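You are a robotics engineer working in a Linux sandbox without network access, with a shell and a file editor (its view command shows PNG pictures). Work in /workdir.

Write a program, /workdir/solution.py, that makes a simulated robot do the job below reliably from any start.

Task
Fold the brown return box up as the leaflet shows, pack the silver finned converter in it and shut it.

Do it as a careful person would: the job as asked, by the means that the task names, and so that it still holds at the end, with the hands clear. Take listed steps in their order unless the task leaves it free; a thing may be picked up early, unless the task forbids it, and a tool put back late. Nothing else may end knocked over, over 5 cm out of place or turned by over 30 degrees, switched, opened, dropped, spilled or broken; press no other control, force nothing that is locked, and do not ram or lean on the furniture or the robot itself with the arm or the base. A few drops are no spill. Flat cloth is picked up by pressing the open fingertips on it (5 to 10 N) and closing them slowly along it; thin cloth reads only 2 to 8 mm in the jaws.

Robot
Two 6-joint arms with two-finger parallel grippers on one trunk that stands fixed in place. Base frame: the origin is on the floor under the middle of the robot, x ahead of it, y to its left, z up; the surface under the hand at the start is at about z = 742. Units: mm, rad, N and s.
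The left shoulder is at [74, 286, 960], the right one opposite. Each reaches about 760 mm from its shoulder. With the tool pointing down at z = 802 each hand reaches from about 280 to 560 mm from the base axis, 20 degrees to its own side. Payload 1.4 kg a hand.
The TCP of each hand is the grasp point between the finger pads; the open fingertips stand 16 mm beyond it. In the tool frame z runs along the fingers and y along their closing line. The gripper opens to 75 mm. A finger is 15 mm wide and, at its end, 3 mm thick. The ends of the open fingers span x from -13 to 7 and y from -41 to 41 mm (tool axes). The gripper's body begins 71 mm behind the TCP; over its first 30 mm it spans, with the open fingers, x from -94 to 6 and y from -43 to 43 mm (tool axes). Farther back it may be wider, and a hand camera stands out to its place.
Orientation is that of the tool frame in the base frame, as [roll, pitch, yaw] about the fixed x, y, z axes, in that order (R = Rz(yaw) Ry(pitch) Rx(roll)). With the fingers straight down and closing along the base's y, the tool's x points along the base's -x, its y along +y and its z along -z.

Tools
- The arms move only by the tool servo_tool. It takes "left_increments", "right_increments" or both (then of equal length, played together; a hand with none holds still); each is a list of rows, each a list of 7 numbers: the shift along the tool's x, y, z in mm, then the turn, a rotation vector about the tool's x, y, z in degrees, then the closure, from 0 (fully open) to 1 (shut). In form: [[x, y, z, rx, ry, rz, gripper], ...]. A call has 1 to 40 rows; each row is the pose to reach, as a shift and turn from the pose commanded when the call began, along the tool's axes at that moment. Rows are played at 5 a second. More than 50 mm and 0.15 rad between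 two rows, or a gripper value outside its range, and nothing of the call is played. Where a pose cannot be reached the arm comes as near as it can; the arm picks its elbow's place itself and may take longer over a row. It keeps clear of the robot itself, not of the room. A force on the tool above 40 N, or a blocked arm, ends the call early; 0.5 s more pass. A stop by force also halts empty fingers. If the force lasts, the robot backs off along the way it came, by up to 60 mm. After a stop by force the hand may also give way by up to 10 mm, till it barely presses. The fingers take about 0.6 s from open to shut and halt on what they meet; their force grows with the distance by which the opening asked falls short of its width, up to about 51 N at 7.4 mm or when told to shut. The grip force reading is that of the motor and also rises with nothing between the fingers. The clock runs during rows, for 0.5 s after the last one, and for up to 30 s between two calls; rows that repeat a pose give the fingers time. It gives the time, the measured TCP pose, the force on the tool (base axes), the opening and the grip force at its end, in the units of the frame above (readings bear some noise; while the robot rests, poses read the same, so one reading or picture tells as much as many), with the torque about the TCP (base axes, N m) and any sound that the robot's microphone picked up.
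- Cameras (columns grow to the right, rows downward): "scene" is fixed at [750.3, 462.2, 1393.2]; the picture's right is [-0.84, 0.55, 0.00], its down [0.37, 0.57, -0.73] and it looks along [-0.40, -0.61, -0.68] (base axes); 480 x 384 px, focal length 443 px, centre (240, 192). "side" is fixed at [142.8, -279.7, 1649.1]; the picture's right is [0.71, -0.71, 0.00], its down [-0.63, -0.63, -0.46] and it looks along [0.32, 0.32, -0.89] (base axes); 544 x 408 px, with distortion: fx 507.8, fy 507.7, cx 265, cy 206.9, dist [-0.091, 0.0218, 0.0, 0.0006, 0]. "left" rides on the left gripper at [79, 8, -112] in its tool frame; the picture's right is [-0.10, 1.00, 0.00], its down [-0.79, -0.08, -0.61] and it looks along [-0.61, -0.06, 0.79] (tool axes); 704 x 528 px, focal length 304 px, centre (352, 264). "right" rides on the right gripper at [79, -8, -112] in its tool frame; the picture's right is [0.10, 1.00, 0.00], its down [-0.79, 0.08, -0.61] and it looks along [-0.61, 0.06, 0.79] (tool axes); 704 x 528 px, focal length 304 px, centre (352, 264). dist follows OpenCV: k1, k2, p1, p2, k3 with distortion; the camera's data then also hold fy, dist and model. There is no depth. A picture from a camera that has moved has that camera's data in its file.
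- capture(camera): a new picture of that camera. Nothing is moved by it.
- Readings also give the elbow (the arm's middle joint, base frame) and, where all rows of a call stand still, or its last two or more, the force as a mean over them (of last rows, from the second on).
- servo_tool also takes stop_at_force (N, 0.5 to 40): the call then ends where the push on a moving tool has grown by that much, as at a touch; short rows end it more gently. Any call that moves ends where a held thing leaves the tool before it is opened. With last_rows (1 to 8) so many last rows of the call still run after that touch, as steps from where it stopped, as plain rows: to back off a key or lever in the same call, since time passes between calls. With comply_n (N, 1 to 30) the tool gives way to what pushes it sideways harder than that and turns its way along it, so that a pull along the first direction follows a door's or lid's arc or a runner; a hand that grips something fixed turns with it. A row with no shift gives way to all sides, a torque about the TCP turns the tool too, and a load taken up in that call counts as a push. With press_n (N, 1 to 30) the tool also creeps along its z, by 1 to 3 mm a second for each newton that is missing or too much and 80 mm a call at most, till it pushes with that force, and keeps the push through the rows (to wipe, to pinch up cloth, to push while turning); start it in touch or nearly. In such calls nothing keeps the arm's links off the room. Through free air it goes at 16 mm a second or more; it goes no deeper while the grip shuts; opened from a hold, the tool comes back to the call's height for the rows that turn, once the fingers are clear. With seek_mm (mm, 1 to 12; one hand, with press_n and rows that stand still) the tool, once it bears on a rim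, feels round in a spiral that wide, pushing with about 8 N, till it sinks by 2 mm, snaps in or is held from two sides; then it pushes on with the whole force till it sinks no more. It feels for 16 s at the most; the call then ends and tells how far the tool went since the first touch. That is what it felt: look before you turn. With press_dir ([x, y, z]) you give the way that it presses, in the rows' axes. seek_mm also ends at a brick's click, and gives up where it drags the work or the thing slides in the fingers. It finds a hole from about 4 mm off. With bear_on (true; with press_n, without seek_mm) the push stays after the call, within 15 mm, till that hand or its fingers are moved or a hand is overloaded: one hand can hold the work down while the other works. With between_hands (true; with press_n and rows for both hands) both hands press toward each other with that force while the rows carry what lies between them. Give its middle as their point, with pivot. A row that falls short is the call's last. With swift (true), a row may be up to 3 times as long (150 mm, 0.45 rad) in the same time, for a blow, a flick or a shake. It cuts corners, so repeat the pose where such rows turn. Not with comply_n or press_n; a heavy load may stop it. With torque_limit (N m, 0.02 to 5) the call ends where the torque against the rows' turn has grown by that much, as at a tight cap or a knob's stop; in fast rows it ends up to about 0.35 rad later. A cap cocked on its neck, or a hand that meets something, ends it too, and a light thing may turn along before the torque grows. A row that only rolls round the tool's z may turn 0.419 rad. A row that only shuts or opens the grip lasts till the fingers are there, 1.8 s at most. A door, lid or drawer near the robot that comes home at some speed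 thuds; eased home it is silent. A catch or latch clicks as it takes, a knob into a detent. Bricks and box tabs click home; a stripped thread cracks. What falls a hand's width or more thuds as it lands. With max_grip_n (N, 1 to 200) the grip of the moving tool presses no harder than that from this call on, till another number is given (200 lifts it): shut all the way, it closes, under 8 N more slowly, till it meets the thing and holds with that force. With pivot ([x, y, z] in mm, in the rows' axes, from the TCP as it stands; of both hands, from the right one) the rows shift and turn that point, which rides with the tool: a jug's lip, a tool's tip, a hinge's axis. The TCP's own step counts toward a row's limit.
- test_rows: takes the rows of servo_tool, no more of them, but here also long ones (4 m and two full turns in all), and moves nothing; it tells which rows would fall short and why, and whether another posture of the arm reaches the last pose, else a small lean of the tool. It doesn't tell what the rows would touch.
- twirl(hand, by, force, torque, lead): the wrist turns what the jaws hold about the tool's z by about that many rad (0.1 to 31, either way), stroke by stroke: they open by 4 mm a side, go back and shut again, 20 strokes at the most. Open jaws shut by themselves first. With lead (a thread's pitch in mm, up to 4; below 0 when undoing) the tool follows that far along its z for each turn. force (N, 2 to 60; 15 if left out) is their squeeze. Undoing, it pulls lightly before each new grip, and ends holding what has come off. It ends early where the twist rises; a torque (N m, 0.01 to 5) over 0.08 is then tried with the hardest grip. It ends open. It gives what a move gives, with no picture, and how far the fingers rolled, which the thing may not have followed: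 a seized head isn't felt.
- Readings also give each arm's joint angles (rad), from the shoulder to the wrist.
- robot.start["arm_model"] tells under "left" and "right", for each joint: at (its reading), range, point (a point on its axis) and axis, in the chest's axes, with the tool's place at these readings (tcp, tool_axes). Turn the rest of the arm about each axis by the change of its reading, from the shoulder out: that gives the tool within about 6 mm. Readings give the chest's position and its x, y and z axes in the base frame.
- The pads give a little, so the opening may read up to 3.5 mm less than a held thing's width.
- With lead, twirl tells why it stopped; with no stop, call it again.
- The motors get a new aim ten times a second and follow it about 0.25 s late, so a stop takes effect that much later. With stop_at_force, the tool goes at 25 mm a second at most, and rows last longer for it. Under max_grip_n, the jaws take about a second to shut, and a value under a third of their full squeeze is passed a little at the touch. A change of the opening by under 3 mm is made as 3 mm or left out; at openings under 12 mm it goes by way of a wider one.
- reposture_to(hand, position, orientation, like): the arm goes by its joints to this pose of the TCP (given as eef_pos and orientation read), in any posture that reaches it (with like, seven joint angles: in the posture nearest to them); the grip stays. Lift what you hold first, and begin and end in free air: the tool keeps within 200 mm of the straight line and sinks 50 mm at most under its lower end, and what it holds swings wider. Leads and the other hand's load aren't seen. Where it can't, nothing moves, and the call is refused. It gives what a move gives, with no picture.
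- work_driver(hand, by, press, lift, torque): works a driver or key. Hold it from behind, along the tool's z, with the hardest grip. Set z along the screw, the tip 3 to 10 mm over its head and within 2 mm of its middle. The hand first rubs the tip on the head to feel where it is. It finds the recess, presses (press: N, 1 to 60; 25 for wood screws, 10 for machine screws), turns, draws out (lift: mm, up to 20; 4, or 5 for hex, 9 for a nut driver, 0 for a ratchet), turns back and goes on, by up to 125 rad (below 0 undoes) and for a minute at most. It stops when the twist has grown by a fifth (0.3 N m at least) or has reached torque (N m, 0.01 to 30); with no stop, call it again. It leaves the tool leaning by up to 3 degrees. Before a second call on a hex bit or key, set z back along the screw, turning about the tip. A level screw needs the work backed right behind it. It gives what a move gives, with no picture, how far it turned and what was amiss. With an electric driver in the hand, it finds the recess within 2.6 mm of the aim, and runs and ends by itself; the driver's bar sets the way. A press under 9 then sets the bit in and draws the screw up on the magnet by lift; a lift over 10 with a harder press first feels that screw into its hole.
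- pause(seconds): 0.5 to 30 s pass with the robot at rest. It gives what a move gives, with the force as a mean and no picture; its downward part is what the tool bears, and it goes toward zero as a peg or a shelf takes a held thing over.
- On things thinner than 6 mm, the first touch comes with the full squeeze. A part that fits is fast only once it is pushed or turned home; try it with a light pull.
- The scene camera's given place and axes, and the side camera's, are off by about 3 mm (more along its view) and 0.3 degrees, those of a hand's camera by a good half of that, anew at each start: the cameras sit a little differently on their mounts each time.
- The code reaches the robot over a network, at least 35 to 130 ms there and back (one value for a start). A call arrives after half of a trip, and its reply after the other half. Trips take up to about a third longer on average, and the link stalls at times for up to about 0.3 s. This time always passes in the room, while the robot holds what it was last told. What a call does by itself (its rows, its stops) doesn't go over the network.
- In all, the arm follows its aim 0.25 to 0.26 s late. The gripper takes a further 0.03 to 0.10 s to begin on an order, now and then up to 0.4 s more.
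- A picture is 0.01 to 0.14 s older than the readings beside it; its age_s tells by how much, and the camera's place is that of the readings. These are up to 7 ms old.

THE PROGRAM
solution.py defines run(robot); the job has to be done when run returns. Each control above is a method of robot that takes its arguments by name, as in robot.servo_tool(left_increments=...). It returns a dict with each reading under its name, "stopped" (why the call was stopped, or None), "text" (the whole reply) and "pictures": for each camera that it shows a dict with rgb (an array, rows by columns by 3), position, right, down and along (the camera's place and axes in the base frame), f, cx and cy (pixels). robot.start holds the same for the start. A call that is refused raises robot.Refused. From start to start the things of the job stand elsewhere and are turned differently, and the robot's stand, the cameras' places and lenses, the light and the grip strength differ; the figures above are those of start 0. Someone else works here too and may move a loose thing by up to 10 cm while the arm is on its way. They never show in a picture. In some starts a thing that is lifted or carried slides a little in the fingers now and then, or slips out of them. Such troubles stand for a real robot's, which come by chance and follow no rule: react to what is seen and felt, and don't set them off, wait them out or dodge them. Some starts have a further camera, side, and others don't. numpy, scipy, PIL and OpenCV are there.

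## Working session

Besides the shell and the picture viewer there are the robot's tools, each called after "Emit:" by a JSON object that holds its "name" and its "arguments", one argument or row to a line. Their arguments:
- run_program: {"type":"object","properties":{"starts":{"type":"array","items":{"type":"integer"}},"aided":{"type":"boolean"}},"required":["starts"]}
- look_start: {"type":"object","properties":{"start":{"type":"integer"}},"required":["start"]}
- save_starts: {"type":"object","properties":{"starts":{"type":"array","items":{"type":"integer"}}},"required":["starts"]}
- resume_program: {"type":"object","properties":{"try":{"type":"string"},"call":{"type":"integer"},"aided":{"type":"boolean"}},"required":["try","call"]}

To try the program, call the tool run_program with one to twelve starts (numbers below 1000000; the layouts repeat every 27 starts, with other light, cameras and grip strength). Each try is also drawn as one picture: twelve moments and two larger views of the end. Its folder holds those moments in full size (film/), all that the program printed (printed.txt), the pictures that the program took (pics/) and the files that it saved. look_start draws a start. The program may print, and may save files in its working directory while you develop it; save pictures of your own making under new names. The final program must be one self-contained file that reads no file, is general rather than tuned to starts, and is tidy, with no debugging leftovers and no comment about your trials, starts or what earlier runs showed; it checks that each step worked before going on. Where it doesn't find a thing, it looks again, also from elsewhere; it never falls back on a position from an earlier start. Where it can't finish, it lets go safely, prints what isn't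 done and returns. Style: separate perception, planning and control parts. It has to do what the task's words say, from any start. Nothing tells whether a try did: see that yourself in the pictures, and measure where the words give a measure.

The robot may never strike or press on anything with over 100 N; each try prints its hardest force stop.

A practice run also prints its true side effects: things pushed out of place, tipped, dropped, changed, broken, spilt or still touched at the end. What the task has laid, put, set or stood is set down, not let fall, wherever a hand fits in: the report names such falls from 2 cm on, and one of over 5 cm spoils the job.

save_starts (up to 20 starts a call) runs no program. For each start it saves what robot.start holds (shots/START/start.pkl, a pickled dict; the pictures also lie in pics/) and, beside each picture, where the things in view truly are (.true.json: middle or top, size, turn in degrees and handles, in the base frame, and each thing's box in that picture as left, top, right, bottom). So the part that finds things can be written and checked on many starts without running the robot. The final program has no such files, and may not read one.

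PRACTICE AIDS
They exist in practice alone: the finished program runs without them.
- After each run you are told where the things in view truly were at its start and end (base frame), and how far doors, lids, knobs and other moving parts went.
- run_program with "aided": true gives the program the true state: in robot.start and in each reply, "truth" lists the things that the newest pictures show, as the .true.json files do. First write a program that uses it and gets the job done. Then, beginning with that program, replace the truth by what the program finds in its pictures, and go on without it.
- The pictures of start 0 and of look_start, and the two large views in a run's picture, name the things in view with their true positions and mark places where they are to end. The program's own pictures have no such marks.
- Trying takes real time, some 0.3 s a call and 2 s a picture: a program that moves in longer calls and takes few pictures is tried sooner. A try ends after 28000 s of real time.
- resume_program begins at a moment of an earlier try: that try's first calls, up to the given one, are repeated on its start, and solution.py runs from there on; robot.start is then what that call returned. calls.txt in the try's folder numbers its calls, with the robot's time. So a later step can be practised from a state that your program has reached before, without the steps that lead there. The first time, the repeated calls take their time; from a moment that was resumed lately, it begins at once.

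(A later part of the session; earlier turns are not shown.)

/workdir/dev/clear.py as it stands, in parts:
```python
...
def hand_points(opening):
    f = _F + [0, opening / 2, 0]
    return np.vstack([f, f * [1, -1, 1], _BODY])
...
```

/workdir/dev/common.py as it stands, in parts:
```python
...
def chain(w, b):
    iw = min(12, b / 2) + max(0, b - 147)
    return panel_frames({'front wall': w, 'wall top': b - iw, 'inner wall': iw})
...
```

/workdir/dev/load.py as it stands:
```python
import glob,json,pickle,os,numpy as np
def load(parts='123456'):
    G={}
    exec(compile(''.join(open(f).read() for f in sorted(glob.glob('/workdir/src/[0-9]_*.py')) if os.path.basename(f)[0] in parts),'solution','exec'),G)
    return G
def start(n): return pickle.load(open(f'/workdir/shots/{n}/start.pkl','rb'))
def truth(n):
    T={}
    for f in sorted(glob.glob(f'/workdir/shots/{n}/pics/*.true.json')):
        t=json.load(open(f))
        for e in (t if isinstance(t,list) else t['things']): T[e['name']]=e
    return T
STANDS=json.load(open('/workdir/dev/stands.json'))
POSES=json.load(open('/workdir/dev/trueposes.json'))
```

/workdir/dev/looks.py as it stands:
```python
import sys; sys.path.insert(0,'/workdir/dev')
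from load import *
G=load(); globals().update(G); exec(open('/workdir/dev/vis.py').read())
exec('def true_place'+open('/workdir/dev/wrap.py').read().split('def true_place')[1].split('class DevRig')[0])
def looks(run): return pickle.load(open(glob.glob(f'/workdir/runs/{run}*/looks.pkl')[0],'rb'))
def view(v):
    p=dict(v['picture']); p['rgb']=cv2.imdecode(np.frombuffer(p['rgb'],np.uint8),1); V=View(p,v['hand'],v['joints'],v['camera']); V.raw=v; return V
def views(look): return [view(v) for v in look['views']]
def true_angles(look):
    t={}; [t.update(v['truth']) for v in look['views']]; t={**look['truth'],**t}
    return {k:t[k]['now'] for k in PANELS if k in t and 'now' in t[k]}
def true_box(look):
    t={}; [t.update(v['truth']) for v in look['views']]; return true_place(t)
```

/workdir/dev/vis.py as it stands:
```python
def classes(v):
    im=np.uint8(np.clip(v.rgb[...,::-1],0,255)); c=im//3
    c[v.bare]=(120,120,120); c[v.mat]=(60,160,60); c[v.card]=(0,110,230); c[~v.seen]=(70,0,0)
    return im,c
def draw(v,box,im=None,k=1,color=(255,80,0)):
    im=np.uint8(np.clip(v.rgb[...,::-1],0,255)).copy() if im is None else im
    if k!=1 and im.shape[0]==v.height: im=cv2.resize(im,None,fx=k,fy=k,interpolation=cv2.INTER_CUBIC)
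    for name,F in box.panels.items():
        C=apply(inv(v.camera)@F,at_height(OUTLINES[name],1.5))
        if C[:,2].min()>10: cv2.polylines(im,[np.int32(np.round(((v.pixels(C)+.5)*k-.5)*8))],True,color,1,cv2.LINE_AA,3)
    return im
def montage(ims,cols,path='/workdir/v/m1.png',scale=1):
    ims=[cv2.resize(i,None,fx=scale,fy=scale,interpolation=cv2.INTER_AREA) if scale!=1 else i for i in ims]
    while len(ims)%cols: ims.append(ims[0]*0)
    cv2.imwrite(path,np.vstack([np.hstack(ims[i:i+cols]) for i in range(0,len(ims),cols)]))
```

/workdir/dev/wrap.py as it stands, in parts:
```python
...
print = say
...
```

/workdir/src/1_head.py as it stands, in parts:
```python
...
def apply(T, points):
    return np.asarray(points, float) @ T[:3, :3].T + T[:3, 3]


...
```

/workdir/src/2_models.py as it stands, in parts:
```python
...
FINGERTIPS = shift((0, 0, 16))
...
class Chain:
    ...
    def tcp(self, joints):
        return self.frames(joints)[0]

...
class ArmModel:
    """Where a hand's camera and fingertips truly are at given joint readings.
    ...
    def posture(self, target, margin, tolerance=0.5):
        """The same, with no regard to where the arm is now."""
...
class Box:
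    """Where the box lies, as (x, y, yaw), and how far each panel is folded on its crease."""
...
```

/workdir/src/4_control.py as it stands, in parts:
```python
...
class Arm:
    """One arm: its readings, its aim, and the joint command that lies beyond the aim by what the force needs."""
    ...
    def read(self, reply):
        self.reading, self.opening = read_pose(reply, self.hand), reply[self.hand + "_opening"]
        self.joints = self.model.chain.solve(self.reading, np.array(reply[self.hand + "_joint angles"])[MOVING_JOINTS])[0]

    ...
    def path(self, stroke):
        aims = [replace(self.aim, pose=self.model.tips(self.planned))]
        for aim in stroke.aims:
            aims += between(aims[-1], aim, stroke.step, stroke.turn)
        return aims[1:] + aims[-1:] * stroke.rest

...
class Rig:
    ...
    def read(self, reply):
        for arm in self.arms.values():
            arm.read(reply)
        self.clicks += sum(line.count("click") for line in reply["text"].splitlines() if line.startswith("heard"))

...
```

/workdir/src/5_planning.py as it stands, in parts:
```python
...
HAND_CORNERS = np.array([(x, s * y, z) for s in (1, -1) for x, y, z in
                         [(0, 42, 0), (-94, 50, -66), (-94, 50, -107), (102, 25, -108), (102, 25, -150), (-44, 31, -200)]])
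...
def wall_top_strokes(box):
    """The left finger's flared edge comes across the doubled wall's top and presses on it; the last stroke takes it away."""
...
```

```bash
cd /workdir; cat dev/stands.json; echo; cat dev/fake2.py; cat > /tmp/a.py <<'P'
exec(open('/workdir/dev/looks.py').read())
for n in (41,33,39,36,53):
    S=pickle.load(open(f'/workdir/runs/069_start{n}/state_11.pkl','rb')); m=ArmModel(S['start'],'left'); m.errors=S['arms']['left']['errors']; m.tips_in_camera=S['arms']['left']['tips']
    box=Box(*S['box']); out=[]
    for st in wall_top_strokes(box)[1:4]:
        for a in st.aims[:2]:
            j=m.posture(a.pose,0.02,45); T=m.chain.tcp(j)@FINGERTIPS; c=apply(T,HAND_CORNERS); k=c[:,0].argmin(); out.append(np.round(c[k,[0,2]]).tolist())
    print(n,box.place.round(),out,j.round(2))
P
python3 /tmp/a.py; grep -h "reach" runs/069_start41/printed.txt runs/069_start33/printed.txt | cut -c1-200;  awk '$1>=360 && $1<=368' runs/069_start41/trace.txt | cut -c1-150
```

```text
{"0": [200, -250], "1": [200, -200], "7": [200, -200], "11": [200, -200], "2": [250, -150], "5": [250, -150], "9": [250, -150], "15": [250, -150], "18": [250, -150], "3": [200, -150], "16": [200, -150], "4": [150, -100], "12": [150, -100], "14": [150, -100], "17": [150, -100], "21": [150, -100], "22": [150, -100], "6": [300, -100], "8": [150, -150], "10": [150, -150], "13": [150, -150], "19": [150, -150], "20": [150, -150], "23": [200, -100], "24": [200, -100], "25": [250, -200], "26": [150, -50]}
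"""Dry run of the job's motions with perfect arms and no pictures: reach and clearance."""
import sys; sys.path.insert(0,'/workdir/dev')
from load import *
G=load(); globals().update(G)
exec(open('/workdir/dev/clear.py').read().split('def arm_points')[0])
def arm_points(m,q):
    _,P,_=m.chain.frames(q+m.errors[:6]); seg=lambda a,b:[a+(b-a)*t for t in np.linspace(0,1,8)]
    return np.array(seg(P[2],P[3])+seg(P[3],P[4])+seg(P[4],P[5]))
def scenery_gap(P,stand):
    L=P-[*stand,740]
    boxes=[((305,525,0),(420,660,78)),((150,-112,0),(270,-8,26)),((45,-115,0),(115,-45,27)),((140,-323,0),(270,-140,108))]
    return min(((450+.55*L[:,2]-L[:,0])*.87).min(),min(np.linalg.norm(np.maximum(np.maximum(np.array(lo)-L,L-hi),0),axis=1).min() for lo,hi in boxes))
def box_gap(P,box):
    best=1e9
    for name,F in box.panels.items():
        L=apply(inv(F),P); poly=OUTLINES[name]; lo,hi=np.r_[poly.min(0),0],np.r_[poly.max(0),3]
        best=min(best,np.linalg.norm(np.maximum(np.maximum(lo-L,L-hi),0),axis=1).min())
    return best
class Robot:
    class Refused(Exception): pass
    def __init__(s,n): s.start=start(n)
class FakeRig(Rig):
    hopping=False
    def hop(s,hand,aim):
        s.hopping=True; Rig.hop(s,hand,aim); s.hopping=False
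    def play(s,hand,path,grip=None):
        arm=s.arms[hand]; rows=arm.rows(path); s.rows+=len(rows); o=s.arms[OTHER[hand]]; s.calls+=1
        Ho=apply(o.model.tips(o.planned),hand_points(o.aim.opening)); Ao=arm_points(o.model,o.planned); to,ta=cKDTree(Ho),cKDTree(Ao)
        w=dict(hands=1e9,shelf=1e9,table=1e9,joint=1e9,scenery=1e9,box=1e9,conv=1e9)
        for aim,q,c in rows[::-1][::2]:
            L=hand_points(aim.opening); H=apply(arm.model.tips(q),L); A=arm_points(arm.model,q)
            w['table']=min(w['table'],H[L[:,2]<-30,2].min()-740); w['shelf']=min(w['shelf'],np.hypot(np.maximum(H[:,0]-165,0),np.maximum(H[:,2]-855,0)).min())
            w['scenery']=min(w['scenery'],scenery_gap(H,s.stand)); ch=arm.model.chain; w['joint']=min(w['joint'],np.degrees(np.minimum(c-ch.low,ch.high-c).min()))
            w['hands']=min(w['hands'],to.query(H)[0].min(),to.query(A)[0].min()-40,ta.query(H)[0].min()-40,ta.query(A)[0].min()-70)
            if s.hopping: w['box']=min(w['box'],box_gap(H,s.job.box))
            if 'converter' not in s.goal and s.job.converter is not None and not s.job.packed:
                Lc=np.abs(apply(inv(on_table(s.job.converter)),H)-(0,0,12)); w['conv']=min(w['conv'],norm(np.maximum(Lc-(58,25,12),0),axis=1).min())
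        bad={k:round(v) for k,v in w.items() if v<dict(hands=12,shelf=12,table=6,joint=0,scenery=10,box=12,conv=10)[k]}
        short=max(norm(pose_gap(a.pose,arm.model.tips(q))*POSE_WEIGHTS) for a,q,c in rows)
        if short>4: bad['short']=-round(short)
        lead=max(norm(pose_gap(arm.model.chain.tcp(c),arm.model.chain.tcp(q))[:3]) for a,q,c in rows); dq=max(np.abs(c-q).max() for a,q,c in rows)
        if lead>114 or dq>.38: bad['lead']=-round(lead); bad['dq']=-round(float(dq),2)
        for k,v in bad.items(): s.bad[k]=min(s.bad.get(k,(1e9,)),(v,hand[0]+('hop' if s.hopping else 'run'),np.round(apply(inv(s.job.box.frame),rows[-1][0].point)).astype(int).tolist()))
        arm.reached(rows[-1]); arm.joints=arm.commanded=arm.planned
        thick=49.6 if 'converter' in s.goal else 6 if 'crease' in s.goal and hand=='left' else 8.7 if s.job.holds.get(hand) is on_front_wall else 0 if hand in s.job.holds else 2
        arm.opening=max(arm.aim.opening,thick); s.clicks=2*(hand=='left' and arm.aim.force[2]<-23 and arm.aim.point[2]>775) or s.clicks
        if 'converter' in s.goal and arm.aim.force[2]==-3: s.job.true_converter=np.r_[arm.aim.point[:2],wrap(place_of(arm.aim.pose)[2],180)]
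    def view(s,hand): return None
class FakeJob(Job):
    def look(s): s.views_from(s.box.place,*LOOKOUTS[0])
    def calibrate(s):
        s.views_from(WORK_CENTRE,130,200,WIDE_OPEN); s.box=Box(s.true_box); s.views_from(s.box.place,*LOOKOUTS[0],WIDE_OPEN)
        for hand in HANDS:
            s.rig.hop(OTHER[hand],aside(OTHER[hand],s.box.place)); aims=calibration_aims(s.models[hand],hand,s.box)
            if len(aims)<20: print('   only',len(aims),'views')
            for aim in aims: s.rig.hop(hand,aim)
            s.rig.hop(hand,perch(hand,s.box.place))
        s.views_from(s.box.place,*LOOKOUTS[0],WIDE_OPEN); e,y=s.rig.stand; s.strip=Strip(e,e+450,y,y+435); s.sites=choose_sites(s.strip)
        for h,a in s.arms.items(): a.recalibrate(ERR[h],None)
G['find_converter']=lambda *a: job.true_converter
for n in map(int,sys.argv[1:]):
    rng=np.random.default_rng(n); ERR={h:np.r_[rng.normal(0,2*DEG,6)*float(os.environ.get('E',0)),np.zeros(20)] for h in HANDS}
    job=FakeJob(Robot(n)); rig=job.rig; rig.__class__=FakeRig; rig.job,rig.stand,rig.rows,rig.calls=job,STANDS[str(n%27)],0,0
    p=POSES[n%27]; job.true_box=np.array([p[0],p[1],np.degrees(p[2])]); c=truth(n)['silver finned converter']; job.true_converter=np.array([*c['centre'][:2],wrap(c['yaw'],180)])
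    print('start',n,rig.stand)
    for step in job.steps():
        rig.goal=step.goal; rig.bad={}; ok=job.achieve(step)
        if rig.bad: print('   !!',step.goal[:28],rig.bad)
        if not ok or job.attempt>2: print('  ',step.goal,ok,'attempts',job.attempt,{k:round(job.box.angles[k]) for k in step.panels})
        if not ok: break
41 [353.  81.  86.] [[202.0, 935.0], [184.0, 911.0], [182.0, 903.0], [182.0, 894.0], [182.0, 892.0]] [ 0.39  0.6   2.55 -0.74  0.76  1.31]
33 [357.  98.  89.] [[196.0, 944.0], [183.0, 919.0], [182.0, 910.0], [182.0, 901.0], [182.0, 899.0]] [ 0.33  0.6   2.6  -0.75  0.75  1.37]
39 [351.  88.  91.] [[194.0, 951.0], [183.0, 925.0], [183.0, 916.0], [183.0, 907.0], [183.0, 905.0]] [ 0.38  0.62  2.61 -0.81  0.81  1.5 ]
36 [363.  68.  89.] [[205.0, 944.0], [194.0, 915.0], [194.0, 905.0], [194.0, 896.0], [194.0, 894.0]] [ 0.42  0.66  2.52 -0.72  0.84  1.47]
53 [364. 122.  86.] [[209.0, 934.0], [194.0, 907.0], [192.0, 897.0], [192.0, 888.0], [192.0, 886.0]] [ 0.21  0.61  2.51 -0.46  0.69  1.08]
   call 365 left hand out of reach, approached as far as the arm can: row 9 (row 9: the arm would meet the robot's body; short by 11.0 mm and 
   call 397 left hand out of reach, approached as far as the arm can: row 8 (row 8: the arm would meet the robot's body; short by 10.0 mm and 
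   call 323 right hand out of reach, approached as far as the arm can: row 1 (row 1: joint 4 at its end (1 is at the shoulder); short by 15.0 
   call 434 left hand out of reach, approached as far as the arm can: row 10 (row 10: the arm would meet the robot's body; short by 8.0 mm and
360 r aim (-46 12 18) is (-43 11 17) open 15.4 F[-4.0 -1.7 -1.5] o[-0.5 0.8 24.0] | [374.0, 78.6, 84.9] ls88 rs88 lfe89 rfe89 lbe-40 rbe-67 fw88 wt80 
361 l aim (34 12 65) is (34 13 63) open 0.0 F[0.5 0.5 -1.8] o[-2.2 -1.8 -0.4] | [374.0, 78.4, 84.9] ls88 rs88 lfe89 rfe89 lbe-40 rbe-67 fw88 wt80 iw87
362 l aim (-25 55 62) is (-24 54 64) open 0.0 F[-0.7 0.3 2.0] o[-3.1 -2.0 0.1] | [374.0, 78.2, 84.9] ls88 rs88 lfe89 rfe89 lbe-40 rbe-67 fw88 wt80 iw8
363 l aim (-48 55 52) is (-47 54 54) open 0.0 F[-3.6 0.9 2.8] o[-2.2 -2.4 0.8] | [374.0, 78.0, 85.1] ls88 rs88 lfe89 rfe89 lbe-40 rbe-67 fw88 wt80 iw8
364 l aim (-49 56 50) is (-49 55 52) open 0.0 F[0.2 0.8 1.4] o[-3.0 -1.6 0.1] | [374.0, 78.0, 85.1] ls88 rs88 lfe89 rfe89 lbe-40 rbe-67 fw88 wt80 iw87
365 l aim (-46 61 34) is (-46 61 34) open 0.0 F[1.6 -2.1 19.2] o[-1.5 -0.5 0.0] | [375.0, 79.6, 85.4] ls88 rs88 lfe89 rfe89 lbe-40 rbe-67 fw88 wt80 iw
366 l aim (-46 61 34) is (-46 61 34) open 0.0 F[0.9 -1.9 20.0] o[-1.8 -1.8 -0.6] | [375.0, 79.6, 85.4] ls88 rs88 lfe89 rfe89 lbe-40 rbe-67 fw88 wt80 i
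367 l aim (-46 61 34) is (-46 61 34) open 0.0 F[1.7 -1.9 19.6] o[-1.6 -1.2 -0.9] | [375.0, 79.6, 85.4] ls88 rs88 lfe89 rfe89 lbe-40 rbe-67 fw88 wt80 i
368 l aim (-10 68 105) is (15 95 37) open 0.0 F[1.4 0.1 -2.3] o[-3.6 -0.7 0.3] | [364.0, 86.0, 84.3] ls88 rs88 lfe89 rfe89 lbe-40 rbe-67 fw88 wt78 iw9
```

```bash
cd /workdir; f(){ awk -v a=$2 -v b=$3 '$1>=a && $1<=b' runs/069_start$1/trace.txt | cut -c1-190 | sed 's/lfe8[0-9] //; s/rfe8[0-9] //; s/lbe-[0-9]* //; s/rbe-[0-9]* //; s/ o\[[^]]*\]//; s/ | \[[^]]*\]//; s/aim //; s/ open / o/'; }; f 41 352 360; echo; f 41 385 399; echo 36; f 36 308 326
```

```text
352 r (-18 12 46) is (-19 11 45) o42.2 F[-1.7 -2.1 5.4] ls82 rs84 lfe102 rfe98 fw91 wt64 iw14
353 r (-17 12 38) is (-19 11 40) o39.5 F[-2.5 -1.4 7.9] ls86 rs86 lfe102 rfe100 fw91 wt75 iw17
354 r (-15 13 37) is (-18 12 39) o39.5 F[-0.9 -0.6 8.2] ls86 rs86 lfe102 rfe100 fw91 wt75 iw17
355 r (-17 13 30) is (-21 11 38) o36.9 F[-2.0 -1.3 10.1] ls87 rs86 lfe102 rfe100 fw91 wt77 iw19
356 r (-15 14 24) is (-20 12 35) o36.7 F[-1.5 -0.5 9.6] ls87 rs87 lfe102 rfe100 fw91 wt75 iw27
357 r (-52 12 8) is (-49 12 12) o28.5 F[-3.7 -5.2 4.7] ls91 rs91 lfe93 rfe93 fw91 wt98 iw44
358 r (-51 12 9) is (-47 11 14) o17.1 F[-4.1 -4.6 2.5] ls88 rs88 lfe90 rfe90 fw89 wt85 iw77
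359 r (-46 12 20) is (-42 11 21) o15.2 F[2.3 1.6 -4.4] ls88 rs88 fw88 wt80 iw86 bw3
360 r (-46 12 18) is (-43 11 17) o15.4 F[-4.0 -1.7 -1.5] ls88 rs88 fw88 wt80 iw86

385 r (-5 8 63) is (-30 19 30) o42.4 F[-0.9 -1.0 0.3] ls80 rs83 fw49 wt53 iw52
386 r (3 3 66) is (-33 17 27) o39.3 F[-5.6 -5.5 0.7] ls80 rs83 fw51 wt52 iw53
387 r (6 3 63) is (-33 16 26) o39.3 F[-1.9 -1.9 -1.0] ls80 rs83 fw51 wt52 iw52
388 r (6 3 54) is (-40 16 18) o36.3 F[-3.9 -3.3 0.1] ls80 rs83 fw51 wt46 iw68
389 r (8 5 52) is (-38 16 18) o36.3 F[-2.3 -2.4 0.0] ls80 rs83 fw51 wt46 iw68
390 r (-51 12 8) is (-70 15 17) o34.8 F[-0.4 -4.6 7.1] ls81 rs83 fw53 wt34 iw81
391 r (-51 12 9) is (-63 15 17) o34.6 F[-3.2 -6.2 2.9] ls81 rs83 fw52 wt35 iw81
392 r (-46 12 20) is (-53 16 24) o34.4 F[-2.3 -0.9 -2.1] ls81 rs84 fw63 wt25 iw76
393 r (-46 12 18) is (-52 16 23) o35.0 F[-3.6 -1.2 0.5] ls81 rs83 fw62 wt30 iw71
394 l (34 12 65) is (35 15 63) o0.0 F[0.8 0.0 -2.8] ls74 rs78 fw54 wt38 iw71
395 l (-25 55 62) is (-24 53 64) o0.0 F[-0.4 1.6 2.2] ls74 rs78 fw54 wt39 iw71
396 l (-48 55 52) is (-47 56 52) o0.0 F[-0.3 2.2 3.6] ls74 rs78 fw54 wt39 iw71
397 l (-48 60 42) is (-48 60 42) o0.0 F[-0.8 0.7 22.6] ls75 rs79 fw54 wt38 iw72
398 l (-48 60 42) is (-49 60 42) o0.0 F[-0.5 -0.3 21.9] ls75 rs79 fw53 wt39 iw72
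399 l (-48 60 42) is (-49 60 42) o0.0 F[-0.8 0.0 21.1] ls76 rs79 fw52 wt39 iw72
36
308 r (-14 11 41) is (-20 12 41) o39.2 F[0.0 0.2 7.1] ls85 rs85 lfe101 rfe100 fw91 wt70 iw23
309 r (-12 11 39) is (-19 12 41) o39.1 F[-1.9 -2.1 8.9] ls85 rs85 lfe101 rfe100 fw91 wt70 iw25
310 r (-11 11 29) is (-26 12 28) o36.4 F[-1.4 -0.6 5.8] ls88 rs88 lfe93 rfe93 fw89 wt85 iw43
311 r (-5 11 32) is (-26 13 22) o36.2 F[-1.1 -1.0 4.7] ls90 rs90 lfe91 rfe91 fw89 wt97 iw41
312 r (-52 12 8) is (-52 13 10) o28.0 F[-2.0 -3.3 5.1] ls90 rs90 fw88 wt98 iw50
313 r (-45 13 11) is (-45 13 11) o14.6 F[-2.6 -1.8 -0.3] ls87 rs87 fw89 wt73 iw98
314 l (34 12 5) is (38 11 4) o0.0 F[-0.9 -1.2 30.1] ls88 rs88 lfe90 rfe90 fw90 wt70 iw108
315 r (-51 12 9) is (-51 12 11) o14.0 F[2.6 1.5 0.3] ls87 rs87 fw89 wt71 iw101
316 r (-46 12 20) is (-46 13 16) o14.2 F[-1.9 -1.2 -4.2] ls87 rs87 fw89 wt72 iw99
317 r (-46 12 18) is (-46 13 17) o11.8 F[-0.3 0.2 -0.5] ls87 rs87 lfe90 rfe90 fw90 wt70 iw103
318 l (34 12 65) is (38 13 53) o0.0 F[0.0 -0.2 -0.8] ls88 rs88 lfe90 rfe90 fw90 wt69 iw111
319 l (-25 55 62) is (-19 53 49) o0.0 F[-1.9 1.9 3.2] ls88 rs88 lfe90 rfe90 fw90 wt69 iw111
320 l (-48 55 52) is (-39 53 37) o0.0 F[-1.5 2.4 1.8] ls88 rs88 lfe90 rfe90 fw90 wt70 iw110
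321 l (-55 56 64) is (-46 55 41) o0.0 F[1.5 0.6 -2.7] ls88 rs88 lfe90 rfe90 fw90 wt70 iw110
322 l (-48 55 41) is (-27 49 4) o0.0 F[1.7 -1.9 19.6] ls88 rs88 lfe90 rfe90 fw90 wt73 iw107
323 r (-46 12 6) is (-51 11 5) o9.2 F[1.1 1.1 23.7] ls88 rs88 lfe90 rfe90 fw90 wt80 iw100
324 r (-46 12 6) is (-51 12 5) o9.2 F[8.4 5.1 -2.0] ls88 rs88 lfe90 rfe90 fw90 wt80 iw100
325 l (35 65 85) is (38 65 71) o0.0 F[-1.1 -2.4 -4.0] ls88 rs88 lfe90 rfe90 fw90 wt80 iw100
326 r (-46 12 10) is (-50 13 5) o20.2 F[0.3 0.3 -1.1] ls88 rs88 lfe90 rfe90 fw89 wt79 iw99
```

```bash
cd /workdir; grep -n -A14 "== 11" runs/069_start33/printed.txt | cut -c1-220; sed -n 319,327p runs/069_start33/calls.txt; grep -A22 "== 11" runs/069_start41/printed.txt | cut -c1-170;  awk '$1>=366 && $1<=384' runs/069_start41/trace.txt | cut -c1-110
```

```text
43:== 11 crease the front wall's top: ok, attempts 1, call 300, t 650
44-   call 323 right hand out of reach, approached as far as the arm can: row 1 (row 1: joint 4 at its end (1 is at the shoulder); short by 15.0 
45-Trying to roll the inner wall in and lock its tabs: the right hand was kept from its path.
46-  look 30 (call 331) [364.6, 107.1, 89.3] misfit 0.01 err [-8.5, 6.1, 0.5] ls 62/70 rs 74/? lbe -51/-45 rbe -73/? fw 53/54 wt 2/52 iw 59/6 
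47-  look 31 (call 334) [361.6, 110.8, 91.1] misfit 0.03 err [-11.4, 9.8, 2.4] ls 61/70 rs 74/66 lbe -48/-45 rbe -73/-67 fw 53/54 wt 2/52 iw 59/6 
48-  look 32 (call 337) [357.1, 109.0, 90.4] misfit 0.01 err [-15.7, 7.2, 1.4] ls 73/70 rs 74/83 lbe -50/-45 rbe -71/-67 fw 53/54 wt 2/52 iw 59/6 
49-   STOP call 357 stopped in row 14 (right hand): the arm was blocked (hand on something outside); the commanded pose is now the
50-Trying to roll the inner wall in and lock its tabs: stopped in row 14 (right hand): the arm was blocked (hand on something outside); the commanded pose is now the measured one.
51-  look 33 (call 369) [363.1, 127.0, 90.4] misfit 0.03 err [-12.3, 7.4, 0.8] ls 67/70 rs 60/? lbe -45/-45 rbe -71/? fw 53/54 wt 0/54 iw 66/8 
52-  look 34 (call 372) [360.8, 129.9, 91.1] misfit 0.02 err [-14.6, 10.3, 1.5] ls 67/70 rs 60/66 lbe -47/-45 rbe -71/-67 fw 53/54 wt 0/54 iw 66/8 
53-  look 35 (call 375) [357.8, 129.5, 91.1] misfit 0.01 err [-18.0, 8.5, 1.1] ls 76/70 rs 60/83 lbe -47/-45 rbe -71/-68 fw 53/54 wt 0/54 iw 66/8 
54-  look 36 (call 411) [350.6, 91.3, 83.6] misfit 0.03 err [-11.6, 5.9, 1.8] ls 27/70 rs 60/66 lbe -12/-45 rbe -81/? fw 53/52 wt 42/53 iw 66/39 
55-  look 37 (call 414) [353.6, 92.3, 84.8] misfit 0.02 err [-8.6, 6.9, 2.9] ls 27/70 rs 60/66 lbe 7/-45 rbe -81/-64 fw 53/52 wt 42/53 iw 66/39 
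56-  look 38 (call 417) [350.3, 91.2, 83.9] misfit 0.01 err [-12.3, 4.2, 1.6] ls 27/70 rs 80/83 lbe 7/-45 rbe -65/-64 fw 53/52 wt 42/53 iw 66/39 
57-   call 434 left hand out of reach, approached as far as the arm can: row 10 (row 10: the arm would meet the robot's body; short by 8.0 mm and
319 683.2 s servo_tool
320 686.0 s servo_tool
321 689.5 s servo_tool
322 691.6 s servo_tool
323 693.0 s servo_tool
324 694.5 s servo_tool
325 695.7 s servo_tool
326 697.9 s servo_tool
327 698.8 s reposture_to
== 11 crease the front wall's top: ok, attempts 1, call 347, t 693
   call 365 left hand out of reach, approached as far as the arm can: row 9 (row 9: the arm would meet the robot's body; short by 11.0 mm and 
Trying to roll the inner wall in and lock its tabs: the left hand was kept from its path.
  look 37 (call 376) [354.9, 83.4, 90.8] misfit 0.00 err [-21.7, 3.4, 0.3] ls 75/? rs 75/? lbe -38/-37 rbe -66/? fw 53/53 wt 42/53 iw 66/52 
  look 38 (call 378) [355.2, 84.8, 91.2] misfit 0.01 err [-21.4, 4.8, 0.5] ls 74/73 rs 75/76 lbe -36/-37 rbe -66/-67 fw 50/53 wt 42/53 iw 66/52 
  look 39 (call 381) [355.2, 86.0, 91.9] misfit 0.01 err [-20.6, 4.6, 0.9] ls 78/80 rs 78/83 lbe -34/-35 rbe -66/-68 fw 50/52 wt 42/53 iw 66/52 
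   call 397 left hand out of reach, approached as far as the arm can: row 8 (row 8: the arm would meet the robot's body; short by 10.0 mm and 
Trying to roll the inner wall in and lock its tabs: the left hand was kept from its path.
Looking again: the box is not to be seen.
  look 41 (call 421) [353.7, 36.5, 77.7] misfit 0.14 err [-3.7, 67.3, -6.8] ls 16/50 rs 42/70 lbe 28/-28 rbe 25/? fw 53/24 wt 42/-7 iw 66/76 bw 0/11 lid 0/56 (2 views)
Trying to roll the inner wall in and lock its tabs: the box has moved.
Looking again: the box is not to be seen.
  look 43 (call 439) [347.7, 0.5, 49.8] misfit 0.14 err [-16.7, 96.5, -34.8] ls 23/50 rs 26/70 lbe 39/-28 rbe 25/? fw 27/33 wt 0/1 iw 0/75 lid 0/30 
Trying to roll the inner wall in and lock its tabs: the box has moved.
Looking again: the box is not to be seen.
== 12 roll the inner wall in and lock its tabs: FAILED, attempts 3, call 454, t 893
366 l aim (-46 61 34) is (-46 61 34) open 0.0 F[0.9 -1.9 20.0] o[-1.8 -1.8 -0.6] | [375.0, 79.6, 85.4] ls88 rs
367 l aim (-46 61 34) is (-46 61 34) open 0.0 F[1.7 -1.9 19.6] o[-1.6 -1.2 -0.9] | [375.0, 79.6, 85.4] ls88 rs
368 l aim (-10 68 105) is (15 95 37) open 0.0 F[1.4 0.1 -2.3] o[-3.6 -0.7 0.3] | [364.0, 86.0, 84.3] ls88 rs88
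369 N  F | [365.2, 84.0, 84.5] ls88 rs88 lfe89 rfe89 lbe-40 rbe-67 fw88 wt78 iw90
370 r aim (-46 12 18) is (-40 20 19) open 14.1 F[-0.2 0.9 0.0] o[0.2 0.4 0.3] | [365.2, 84.0, 84.5] ls88 rs88 
371 r aim (-46 12 18) is (-41 16 19) open 24.3 F[1.0 2.0 0.0] o[0.4 0.3 -0.2] | [367.0, 78.0, 85.1] ls87 rs87 
372 r aim (-46 4 105) is (-44 6 103) open 24.1 F[-4.2 -4.3 -0.6] o[0.9 -0.2 -1.4] | [376.6, 80.0, 90.7] ls73 r
373 l aim (162 48 165) is (160 50 163) open 0.0 F[-0.6 0.3 -1.8] o[1.6 2.3 0.6] | [376.6, 80.0, 90.7] ls73 rs7
374 r aim (-167 22 165) is (-168 22 163) open 0.0 F[2.6 1.1 0.4] o[-0.8 -1.1 -0.4] | [376.7, 80.0, 90.6] lfe85
377 l aim (34 12 72) is (35 10 73) open 0.0 F[2.0 0.5 -1.0] o[1.2 0.6 0.3] | [376.6, 80.0, 90.7] ls73 rs76 lfe
379 l aim (34 12 16) is (34 10 18) open 0.0 F[0.2 -0.3 1.4] o[2.5 2.4 -0.1] | [376.6, 80.0, 90.7] ls73 rs76 lf
380 l aim (34 12 5) is (37 15 0) open 0.0 F[1.4 -1.6 23.9] o[2.1 0.1 -0.2] | [375.8, 81.4, 91.1] ls80 rs83 lfe
382 r aim (-118 12 66) is (-121 11 69) open 69.7 F[-1.2 -1.7 -0.2] o[0.8 -1.5 24.3] | [375.8, 81.4, 91.1] ls80
383 r aim (-52 12 26) is (-52 9 28) open 69.9 F[-1.6 -5.2 -0.4] o[0.8 -0.9 23.2] | [375.8, 81.6, 91.1] ls80 rs
384 r aim (-18 12 46) is (-34 17 23) open 42.4 F[3.1 2.7 -0.2] o[2.1 -0.1 24.4] | [375.8, 81.8, 91.1] ls80 rs8
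```

```bash
cd /workdir; f(){ awk -v a=$2 -v b=$3 '$1>=a && $1<=b' runs/069_start$1/trace.txt | cut -c1-230 | sed 's/lfe[89][0-9] //; s/rfe[89][0-9] //; s/fw[89][0-9] //; s/ls8[0-9] //; s/rs8[0-9] //; s/aim //; s/ open / o/'; }; f 39 375 421; echo 36; f 36 335 358
```

```text
375 r (-35 -10 107) is (-34 -10 109) o0.0 F[0.1 0.3 0.3] o[0.6 -0.3 -1.0] | [359.8, 78.2, 91.6] lbe-38 rbe-44 wt79 iw100
377 r (-35 -10 51) is (-34 -10 53) o0.0 F[-1.0 0.1 1.8] o[0.4 -0.2 -1.2] | [359.8, 78.2, 91.6] lbe-38 rbe-44 wt79 iw100
378 r (-35 -10 40) is (-34 -8 42) o0.0 F[-2.1 0.5 24.2] o[-0.3 -1.3 -0.7] | [359.8, 78.2, 91.6] lbe-38 rbe-44 wt84 iw94
380 l (68 100 71) is (72 95 59) o39.6 F[-0.2 0.5 0.2] o[-1.5 0.4 22.8] | [360.0, 78.2, 91.6] lbe-38 rbe-44 wt89 iw90
381 l (74 103 22) is (81 98 10) o39.6 F[-2.1 1.9 1.8] o[-2.2 0.8 22.5] | [360.0, 78.2, 91.6] lbe-38 rbe-44 wt89 iw90
382 l (74 103 20) is (79 101 9) o4.0 F[-1.2 -0.4 3.6] o[-1.1 0.4 22.0] | [361.4, 78.8, 90.4] ls92 lbe-38 rbe-44 wt90 iw89
383 l (56 48 22) is (61 40 12) o2.9 F[2.2 -0.9 6.2] o[-1.2 0.0 22.8] | [361.6, 78.6, 90.4] lbe72 rbe-44 wt91 iw88
384 l (67 68 75) is (74 68 59) o23.0 F[1.9 -0.9 -1.7] o[-1.9 1.0 24.0] | [361.6, 78.4, 90.4] lbe26 rbe-44 wt92 iw88
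385 l (166 28 165) is (165 30 157) o0.0 F[-0.2 0.1 -1.5] o[-0.5 0.2 21.9] | [361.6, 78.4, 90.4] lbe26 rbe-44 wt92 iw88
387 l (68 68 72) is (73 64 60) o41.0 F[1.1 -0.7 0.1] o[-0.1 0.4 22.4] | [361.6, 78.2, 90.4] lbe26 rbe-44 wt92 iw88
388 l (74 61 23) is (81 56 13) o41.0 F[0.0 -0.5 1.2] o[-0.6 0.7 22.3] | [361.6, 78.2, 90.4] lbe26 rbe-44 wt92 iw88
389 l (74 61 21) is (82 57 12) o2.2 F[0.0 -0.3 2.4] o[-1.5 0.6 22.7] | [361.6, 78.2, 90.4] lbe37 rbe-44 wt92 iw88
390 l (11 77 21) is (5 70 13) o2.9 F[2.1 -0.8 7.2] o[-1.1 -0.6 22.7] | [362.2, 78.0, 90.0] rs90 lbe161 rbe-44 wt94 iw86
391 l (43 57 76) is (51 56 59) o23.0 F[1.1 0.2 -2.0] o[0.1 1.1 22.1] | [362.4, 78.0, 89.8] ls90 rs90 lbe89 rbe-44 wt94 iw86
392 l (166 31 165) is (164 33 156) o0.0 F[-0.5 -0.5 -0.8] o[-1.7 1.1 21.9] | [362.4, 77.8, 89.6] ls90 rs90 lbe89 rbe-44 wt94 iw86
394 l (65 -102 72) is (72 -103 67) o41.0 F[-1.6 1.3 0.5] o[-0.4 0.8 21.7] | [362.4, 77.8, 89.6] ls90 rs90 lbe89 rbe-44 wt94 iw86
395 l (71 -105 23) is (77 -110 20) o41.0 F[-3.2 0.1 0.8] o[0.0 0.2 22.4] | [362.4, 77.8, 89.6] ls90 rs90 lbe89 rbe-44 wt94 iw86
396 l (71 -106 20) is (79 -110 18) o2.5 F[-1.7 1.1 2.2] o[-0.5 0.9 22.8] | [362.4, 77.8, 89.6] ls90 rs90 lbe89 rbe-42 wt94 iw86
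397 l  F[2.7 -1.9 2.8] o[-0.3 -0.9 21.3] | [362.4, 77.0, 90.7] ls90 rs90 lbe89 rbe142 wt95 iw86
398 l (11 -77 21) is (14 -46 17) o3.2 F[-3.9 0.6 3.7] o[1.3 -3.5 21.2] | [359.0, 65.2, 105.0] ls90 rs90 lbe89 rbe142 wt94 iw86
399 l (43 -57 76) is (48 -57 61) o23.4 F[-1.4 0.0 -3.4] o[0.3 0.9 21.8] | [367.0, 74.0, 97.0] ls90 rs90 lbe89 rbe80 wt94 iw86
400 l (165 33 165) is (164 34 159) o0.0 F[2.1 0.6 1.5] o[0.0 0.0 21.2] | [366.8, 74.0, 97.1] ls90 rs90 lbe89 rbe80 wt94 iw86
402 r (-30 1 40) is (-30 -1 41) o0.0 F[2.4 0.7 -0.7] o[1.8 -0.6 -0.7] | [365.6, 73.6, 96.7] ls90 rs90 lbe89 rbe80 wt93 iw86
403 r (-30 1 40) is (-30 -1 41) o0.0 F[1.3 1.1 -0.4] o[1.3 0.3 -0.5] | [365.4, 73.6, 96.7] ls90 rs90 lbe89 rbe80 wt93 iw86
404 r (-72 5 105) is (-71 4 103) o0.0 F[1.8 0.8 -1.4] o[1.9 -0.9 0.4] | [365.4, 73.6, 96.7] ls90 rs90 lbe89 rbe80 wt93 iw86
405 r (-159 57 165) is (-159 58 162) o0.0 F[0.4 -0.1 -1.1] o[1.3 -0.2 0.2] | [365.3, 73.7, 96.5] lbe89 rbe80 wt93 iw86
408 r (-46 0 85) is (-47 0 87) o36.0 F[-3.1 -3.6 -0.2] o[2.1 -0.5 0.3] | [365.4, 73.6, 96.7] ls90 rs90 lbe89 rbe80 wt93 iw86
409 r (-46 0 52) is (-45 -1 57) o36.0 F[0.5 0.3 0.8] o[2.8 -0.4 0.1] | [365.4, 73.6, 96.7] ls90 rs90 lbe89 rbe80 wt93 iw86
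410 r (-46 0 14) is (-45 -1 19) o36.0 F[1.2 -0.2 0.7] o[1.1 0.5 0.2] | [365.4, 73.6, 96.7] ls90 rs90 lbe89 rbe80 wt93 iw86
411 r (-46 0 14) is (-46 -1 17) o9.0 F[-0.9 -1.4 0.1] o[2.2 -0.7 0.3] | [365.0, 72.8, 96.8] ls90 rs90 lbe89 rbe80 wt93 iw88
413 r (-47 0 15) is (-47 -2 17) o9.0 F[1.7 1.6 0.7] o[1.8 -0.8 -0.2] | [364.2, 72.2, 96.6] ls90 rs90 lbe88 rbe80 wt93 iw88
414 l (235 0 90) is (238 -2 91) o0.0 F[0.7 0.4 0.5] o[2.3 1.4 0.8] | [364.2, 72.2, 96.6] ls90 rs90 lbe88 rbe80 wt93 iw88
415 l (232 0 18) is (240 -3 19) o0.0 F[-0.2 -1.8 3.8] o[0.9 2.0 1.2] | [364.2, 72.2, 96.6] ls90 rs90 lbe88 rbe80 wt93 iw88
416 l (171 0 46) is (181 -7 43) o0.0 F[0.9 2.4 -0.7] o[1.2 0.7 0.9] | [365.8, 70.7, 96.6] ls90 rs90 lbe88 rbe80 wt93 iw88 lid5
417 r (-44 0 14) is (-46 -3 17) o9.0 F[-2.6 -3.4 8.1] o[1.0 2.5 -2.3] | [367.0, 70.0, 97.0] ls90 rs90 lbe88 rbe80 wt93 iw88 bw12 lid10 fl2
418 l (69 0 115) is (73 -4 103) o0.0 F[-1.7 1.5 -0.7] o[-0.8 -3.2 7.6] | [367.0, 69.0, 97.0] ls90 rs90 rbe80 wt93 iw88 bw22 lid74
419 l (29 0 115) is (33 1 101) o0.0 F[-2.0 0.5 0.6] o[-1.5 -1.9 7.9] | [367.0, 69.0, 97.0] ls90 rs90 rbe80 wt93 iw88 bw21 lid99
420 l (215 0 150) is (214 1 147) o0.0 F[-2.9 -1.2 -1.9] o[-1.7 -2.7 8.7] | [367.0, 69.0, 97.0] ls90 rs90 lbe88 rbe80 wt93 iw88 bw5 lid48
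421 l (168 13 165) is (167 14 160) o0.0 F[-2.0 1.3 0.0] o[-0.9 -1.6 7.1] | [367.0, 69.0, 97.0] ls90 rs90 lbe88 rbe80 wt93 iw88 bw5 lid48
36
335 r (-35 -10 40) is (-35 -9 41) o0.0 F[-1.4 -0.5 24.6] o[0.0 -1.0 -0.6] | [363.4, 65.8, 90.4] lbe-44 rbe-66 wt89 iw90
337 l (65 103 71) is (69 100 63) o39.5 F[0.2 -0.2 1.1] o[-0.8 -0.2 23.9] | [363.6, 65.8, 90.4] lbe-44 rbe-66 wt91 iw88
338 l (71 107 22) is (76 103 13) o39.5 F[0.3 -0.4 0.2] o[-1.3 0.6 23.2] | [363.6, 65.6, 90.4] lbe-44 rbe-66 wt91 iw88
339 l (71 107 20) is (74 108 13) o2.5 F[-1.1 0.9 4.4] o[-0.7 0.0 24.0] | [363.8, 65.8, 90.3] ls90 lbe-45 rbe-66 wt92 iw87
340 l (57 49 22) is (60 46 12) o2.8 F[4.8 0.4 6.8] o[-1.4 -0.5 23.1] | [363.6, 65.4, 90.4] rs90 lbe69 rbe-66 wt91 iw88
341 l (68 69 75) is (73 70 63) o23.2 F[0.5 0.3 -0.8] o[-0.2 0.8 22.2] | [362.8, 66.0, 90.8] rs90 lbe18 rbe-66 wt92 iw87
342 l (165 33 165) is (164 35 159) o0.0 F[0.6 0.1 0.8] o[-0.1 0.7 22.8] | [362.8, 65.8, 91.1] rs90 lbe18 rbe-66 wt94 iw87
344 l (68 68 72) is (72 67 64) o41.0 F[1.0 1.2 -0.7] o[-1.0 0.6 22.6] | [362.8, 65.8, 91.1] ls90 rs90 lbe18 rbe-66 wt94 iw86
345 l (74 62 23) is (80 60 15) o41.0 F[-2.0 0.1 1.0] o[-0.6 0.4 21.7] | [362.8, 65.8, 91.1] ls90 rs90 lbe18 rbe-66 wt94 iw86
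346 l (75 62 21) is (81 59 14) o2.2 F[-0.8 -0.8 1.8] o[-1.0 0.4 22.1] | [362.8, 65.8, 91.1] ls90 rs90 lbe34 rbe-66 wt94 iw86
347 l (11 77 21) is (7 69 16) o2.5 F[-0.2 1.3 5.3] o[-1.6 -0.7 24.5] | [363.6, 65.2, 90.4] ls90 rs90 lbe161 rbe-66 wt95 iw86
348 l (43 57 76) is (48 57 61) o23.2 F[0.1 0.6 -0.6] o[0.4 1.9 22.2] | [363.6, 64.8, 90.4] ls90 rs90 lbe89 rbe-66 wt95 iw85
349 l (166 32 165) is (163 33 160) o0.0 F[-1.0 0.1 -0.4] o[0.6 0.4 22.2] | [363.6, 64.8, 90.4] ls90 rs90 lbe89 rbe-66 wt95 iw85
351 l (57 -110 72) is (62 -110 69) o40.0 F[-2.1 1.7 0.3] o[0.1 0.0 21.8] | [363.6, 64.8, 90.4] ls90 rs90 lbe89 rbe-66 wt95 iw85
352 l (62 -114 23) is (66 -117 21) o40.0 F[0.2 -1.1 0.9] o[0.3 -0.5 22.0] | [363.6, 64.8, 90.4] ls90 rs90 lbe89 rbe-66 wt95 iw85
353 l (66 -111 19) is (71 -113 14) o2.3 F[-0.6 -1.0 1.0] o[0.1 -1.4 22.7] | [363.8, 65.0, 90.0] ls90 rs90 lbe89 rbe-54 wt95 iw85
354 l  F[-1.4 -1.9 0.4] o[0.1 -2.7 23.1] | [364.4, 59.8, 93.9] ls90 lbe89 rbe125 wt91 iw88
355 l (11 -77 21) is (18 -44 13) o3.2 F[-6.9 0.3 4.9] o[3.1 -5.8 22.2] | [373.0, 38.2, 117.8] ls90 lbe89 rbe129 wt90 iw89
356 l (43 -57 76) is (50 -57 62) o23.2 F[-2.4 0.6 -1.3] o[1.6 2.4 20.5] | [380.8, 62.8, 101.0] ls90 lbe89 rbe72 wt91 iw88
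357 l (165 35 165) is (163 36 161) o0.0 F[1.7 0.0 -1.0] o[1.6 3.3 20.4] | [380.2, 62.4, 101.0] ls90 lbe89 rbe72 wt91 iw88
```

```bash
cd /workdir; f(){ awk -v a=$2 -v b=$3 '$1>=a && $1<=b' runs/069_start$1/trace.txt | cut -c1-230 | sed 's/lfe[89][0-9] //; s/rfe[89][0-9] //; s/ o\[[^]]*\]//; s/aim //; s/ open / o/'; }; f 39 294 310; for n in 36 41 53; do grep -B3 "== 9" runs/069_start$n/printed.txt | cut -c1-170; done; echo; grep -B3 -A3 "STOP call 160" runs/069_start36/printed.txt | cut -c1-200; f 36 154 163
```

```text
294 l (0 -96 73) is (0 -97 75) o36.0 F[-2.8 2.7 -0.5] | [367.0, 89.8, 5.0] ls76 rs76 lbe-50 rbe-43
295 l (0 -85 21) is (1 -89 25) o36.0 F[4.2 -4.1 -0.9] | [367.0, 89.8, 5.0] ls76 rs76 lbe-50 rbe-43
296 l (0 -85 19) is (0 -85 21) o2.2 F[3.0 -3.5 0.5] | [367.0, 90.6, 5.0] ls76 rs78 lbe-49 rbe-42
297 l (73 -32 21) is (73 -33 21) o2.2 F[2.9 -1.9 1.5] | [359.2, 79.0, 78.7] ls73 rs78 lbe-31 rbe-47
298 l (88 -36 72) is (88 -36 72) o23.0 F[-8.4 1.9 -1.0] | [360.0, 78.8, 79.4] ls72 rs76 lbe-33 rbe-44
299 l (157 61 165) is (157 62 163) o0.0 F[2.0 0.6 -0.3] | [360.0, 78.9, 79.4] ls72 lbe-33 rbe-44
300 r (-168 8 165) is (-170 8 165) o0.0 F[-1.7 -1.3 -0.2] | [360.0, 78.7, 79.3] ls72 lbe-33
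305 l (289 88 220) is (287 88 217) o0.0 F[0.0 0.1 -0.7] | [360.0, 78.8, 79.4] ls72 rs76 rfe85
306 r (0 97 73) is (0 99 73) o36.0 F[-1.1 -4.0 0.1] | [360.0, 78.8, 79.4] ls72 rs76 lbe-33 rbe-44
307 r (0 86 21) is (2 89 24) o36.0 F[0.6 -0.5 1.5] | [360.0, 78.8, 79.4] ls72 rs76 lbe-33 rbe-44
308 r (0 85 19) is (0 86 22) o2.2 F[-1.3 1.7 1.8] | [359.0, 79.4, 79.7] ls77 rs76 lbe-37 rbe-44
309 r (-16 85 21) is (-16 84 22) o2.2 F[2.5 8.3 -0.5] | [359.2, 78.2, 89.7] ls78 rs76 lbe-37 rbe-44
310 r (-19 100 72) is (-20 101 67) o23.0 F[-0.2 -0.7 -1.1] | [359.0, 78.2, 89.7] ls74 rs76 lbe-38 rbe-44
== 8 prop the left side on its back ear: ok, attempts 1, call 256, t 516
  look 27 (call 262) [362.0, 92.6, 1.0] misfit 0.01 err [-2.2, 0.0, 0.6] ls 80/75 rs 79/77 lbe -47/-54 rbe -63/-65 
  look 28 (call 272) [363.5, 65.8, 88.5] misfit 0.02 err [-0.4, -0.1, -0.6] ls 72/71 rs 79/? lbe -49/-44 rbe -63/? 
== 9 turn the box crosswise: ok, attempts 1, call 272, t 551
== 8 prop the left side on its back ear: ok, attempts 1, call 302, t 602
  look 31 (call 308) [362.4, 95.2, 5.0] misfit 0.01 err [-21.4, 4.6, 1.1] ls 80/75 rs 78/76 lbe -52/-54 rbe -65/-65 
  look 32 (call 318) [351.9, 77.2, 84.4] misfit 0.01 err [-21.1, 4.9, 0.2] ls 70/? rs 78/? lbe -38/-37 rbe -69/? 
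== 9 turn the box crosswise: ok, attempts 1, call 318, t 636
== 8 prop the left side on its back ear: ok, attempts 1, call 254, t 527
  look 24 (call 260) [362.5, 143.5, 0.1] misfit 0.00 err [-6.2, -2.9, -0.8] ls 78/76 rs 78/77 lbe -65/-62 rbe -64/-65 
  look 25 (call 270) [361.8, 120.7, 84.8] misfit 0.02 err [-8.2, -1.3, -0.6] ls 73/? rs 78/? lbe -45/-43 rbe -70/? 
== 9 turn the box crosswise: ok, attempts 1, call 270, t 561

== 2 lay the blank straight: ok, attempts 1, call 148, t 257
  look 9 (call 150) [367.0, 91.7, 0.3] misfit 0.01 err [-1.4, -0.7, -0.1] ls 3/0 
  look 10 (call 153) [367.0, 91.7, 0.4] misfit 0.01 err [-1.4, -0.7, -0.0] ls 3/0 
   STOP call 160 stopped in row 12 (left hand): the force on the tool passed its limit at 40 N (the readings are from after the
Trying to fold up the left side: stopped in row 12 (left hand): the force on the tool passed its limit at 40 N (the readings are from after the stop); the commanded pose is now the measured one.
  look 11 (call 172) [367.0, 92.5, 0.4] misfit 0.01 err [-2.0, -1.9, -0.3] ls 31/35 
  look 12 (call 174) [367.0, 93.2, 0.7] misfit 0.01 err [-2.0, -1.0, 0.2] ls 33/35 
154 l (0 130 70) is (-1 129 72) o30.0 F[-0.6 1.2 1.2] | [368.4, 92.6, 0.4] 
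155 l (0 128 14) is (2 128 17) o30.0 F[1.9 0.1 -0.1] | [368.4, 92.6, 0.4] 
156 l (0 126 1) is (1 127 0) o30.0 F[-0.4 0.8 2.2] | [368.4, 92.6, 0.4] 
157 l (0 116 0) is (0 117 1) o31.4 F[-0.1 18.7 3.3] | [368.4, 92.6, 0.4] 
158 l (0 114 22) is (9 34 43) o30.0 F[-3.2 1.0 1.6] | [368.6, 92.6, 0.4] ls47
159 l (0 130 16) is (1 126 19) o30.0 F[0.5 -0.5 0.4] | [368.4, 93.2, 0.3] ls35
160 l (-1 95 10) is (-1 95 10) o30.0 F[0.4 -0.2 0.5] | [369.0, 93.8, 0.5] ls35
161 l (-1 95 10) is (-1 95 10) o30.0 F[0.6 -0.3 0.7] | [369.0, 93.8, 0.5] ls35
162 l (-1 95 10) is (-1 95 10) o29.9 F[-0.1 0.4 0.9] | [369.0, 94.2, 0.5] ls35
163 l (-1 118 105) is (-3 117 101) o30.0 F[-3.6 -1.6 -1.4] | [369.0, 94.2, 0.5] ls35
```

```bash
cd /workdir; cat dev/clear.py | head -20; cat > /tmp/a.py <<'P'
exec(open('/workdir/dev/looks.py').read())
exec(open('/workdir/dev/clear.py').read().split('def arm_points')[0])
for n in (41,39,36):
    S=pickle.load(open(f'/workdir/runs/069_start{n}/state_11.pkl','rb')); a=Arm(S['start'],'left'); m=a.model; m.errors=S['arms']['left']['errors']; m.tips_in_camera=S['arms']['left']['tips']
    box=Box(*S['box']); st=wall_top_strokes(box); aim=st[2].aims[0]; a.planned=a.commanded=m.posture(aim.pose,0.02,45); a.aim=aim
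    rows=a.rows(a.path(st[3])); out=[]
    for _,q,c in rows[4:]:
        H=apply(m.chain.tcp(c)@FINGERTIPS,hand_points(0)); d=np.hypot(np.maximum(H[:,0]-165,0),np.maximum(H[:,2]-855,0)); k=d.argmin(); out.append((int(d[k]),int(H[k,0]),int(H[k,2])))
    print(n,out)
P
python3 /tmp/a.py
```

```text
# offline clearance model
from scipy.spatial import cKDTree
def _box(x, y, d, step=6):
    g = [np.linspace(a, b, max(2, int(abs(b - a) / step) + 1)) for a, b in (x, y, d)]
    P = np.stack(np.meshgrid(*g, indexing='ij'), -1).reshape(-1, 3)
    on = sum((P[:, i] == g[i][0]) | (P[:, i] == g[i][-1]) for i in range(3)) > 0
    return P[on] * [1, 1, -1]
_F = []
for d in np.r_[0:30:3, 30:82:6]:
    x0 = np.interp(d, [0, 20, 40, 58, 66], [-6, -20, -40, -65, -94]); t = np.interp(d, [0, 20, 40, 60], [3, 6, 13, 27])
    for x in np.linspace(x0, 7, int((7 - x0) / 5) + 2):
        _F += [(x, 0, -d), (x, t, -d)]
_F = np.array(_F)
_BODY = np.vstack([_box((-90, 6), (-48, 48), (82, 107), 8), _box((60, 102), (-24, 24), (108, 150), 8), _box((-14, 66), (-4, 4), (129, 137), 8)] +
                  [[(-44 + 31 * np.cos(a), 31 * np.sin(a), -d) for a in np.arange(0, 6.28, .4)] for d in range(107, 200, 10)])
def hand_points(opening):
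    f = _F + [0, opening / 2, 0]
    return np.vstack([f, f * [1, -1, 1], _BODY])
def arm_points(m, q):
    _, P, _ = m.chain.frames(q + m.x[:6]); P = P + m.x[6:9]
41 [(14, 179, 857), (9, 174, 853), (2, 167, 851), (0, 164, 830), (0, 164, 819), (0, 164, 819), (0, 164, 819)]
39 [(21, 185, 861), (15, 179, 857), (8, 173, 853), (2, 167, 850), (0, 164, 838), (0, 164, 838), (0, 164, 838)]
36 [(32, 196, 864), (26, 190, 859), (19, 183, 861), (13, 177, 858), (6, 171, 849), (4, 169, 846), (4, 169, 846), (4, 169, 846)]
```

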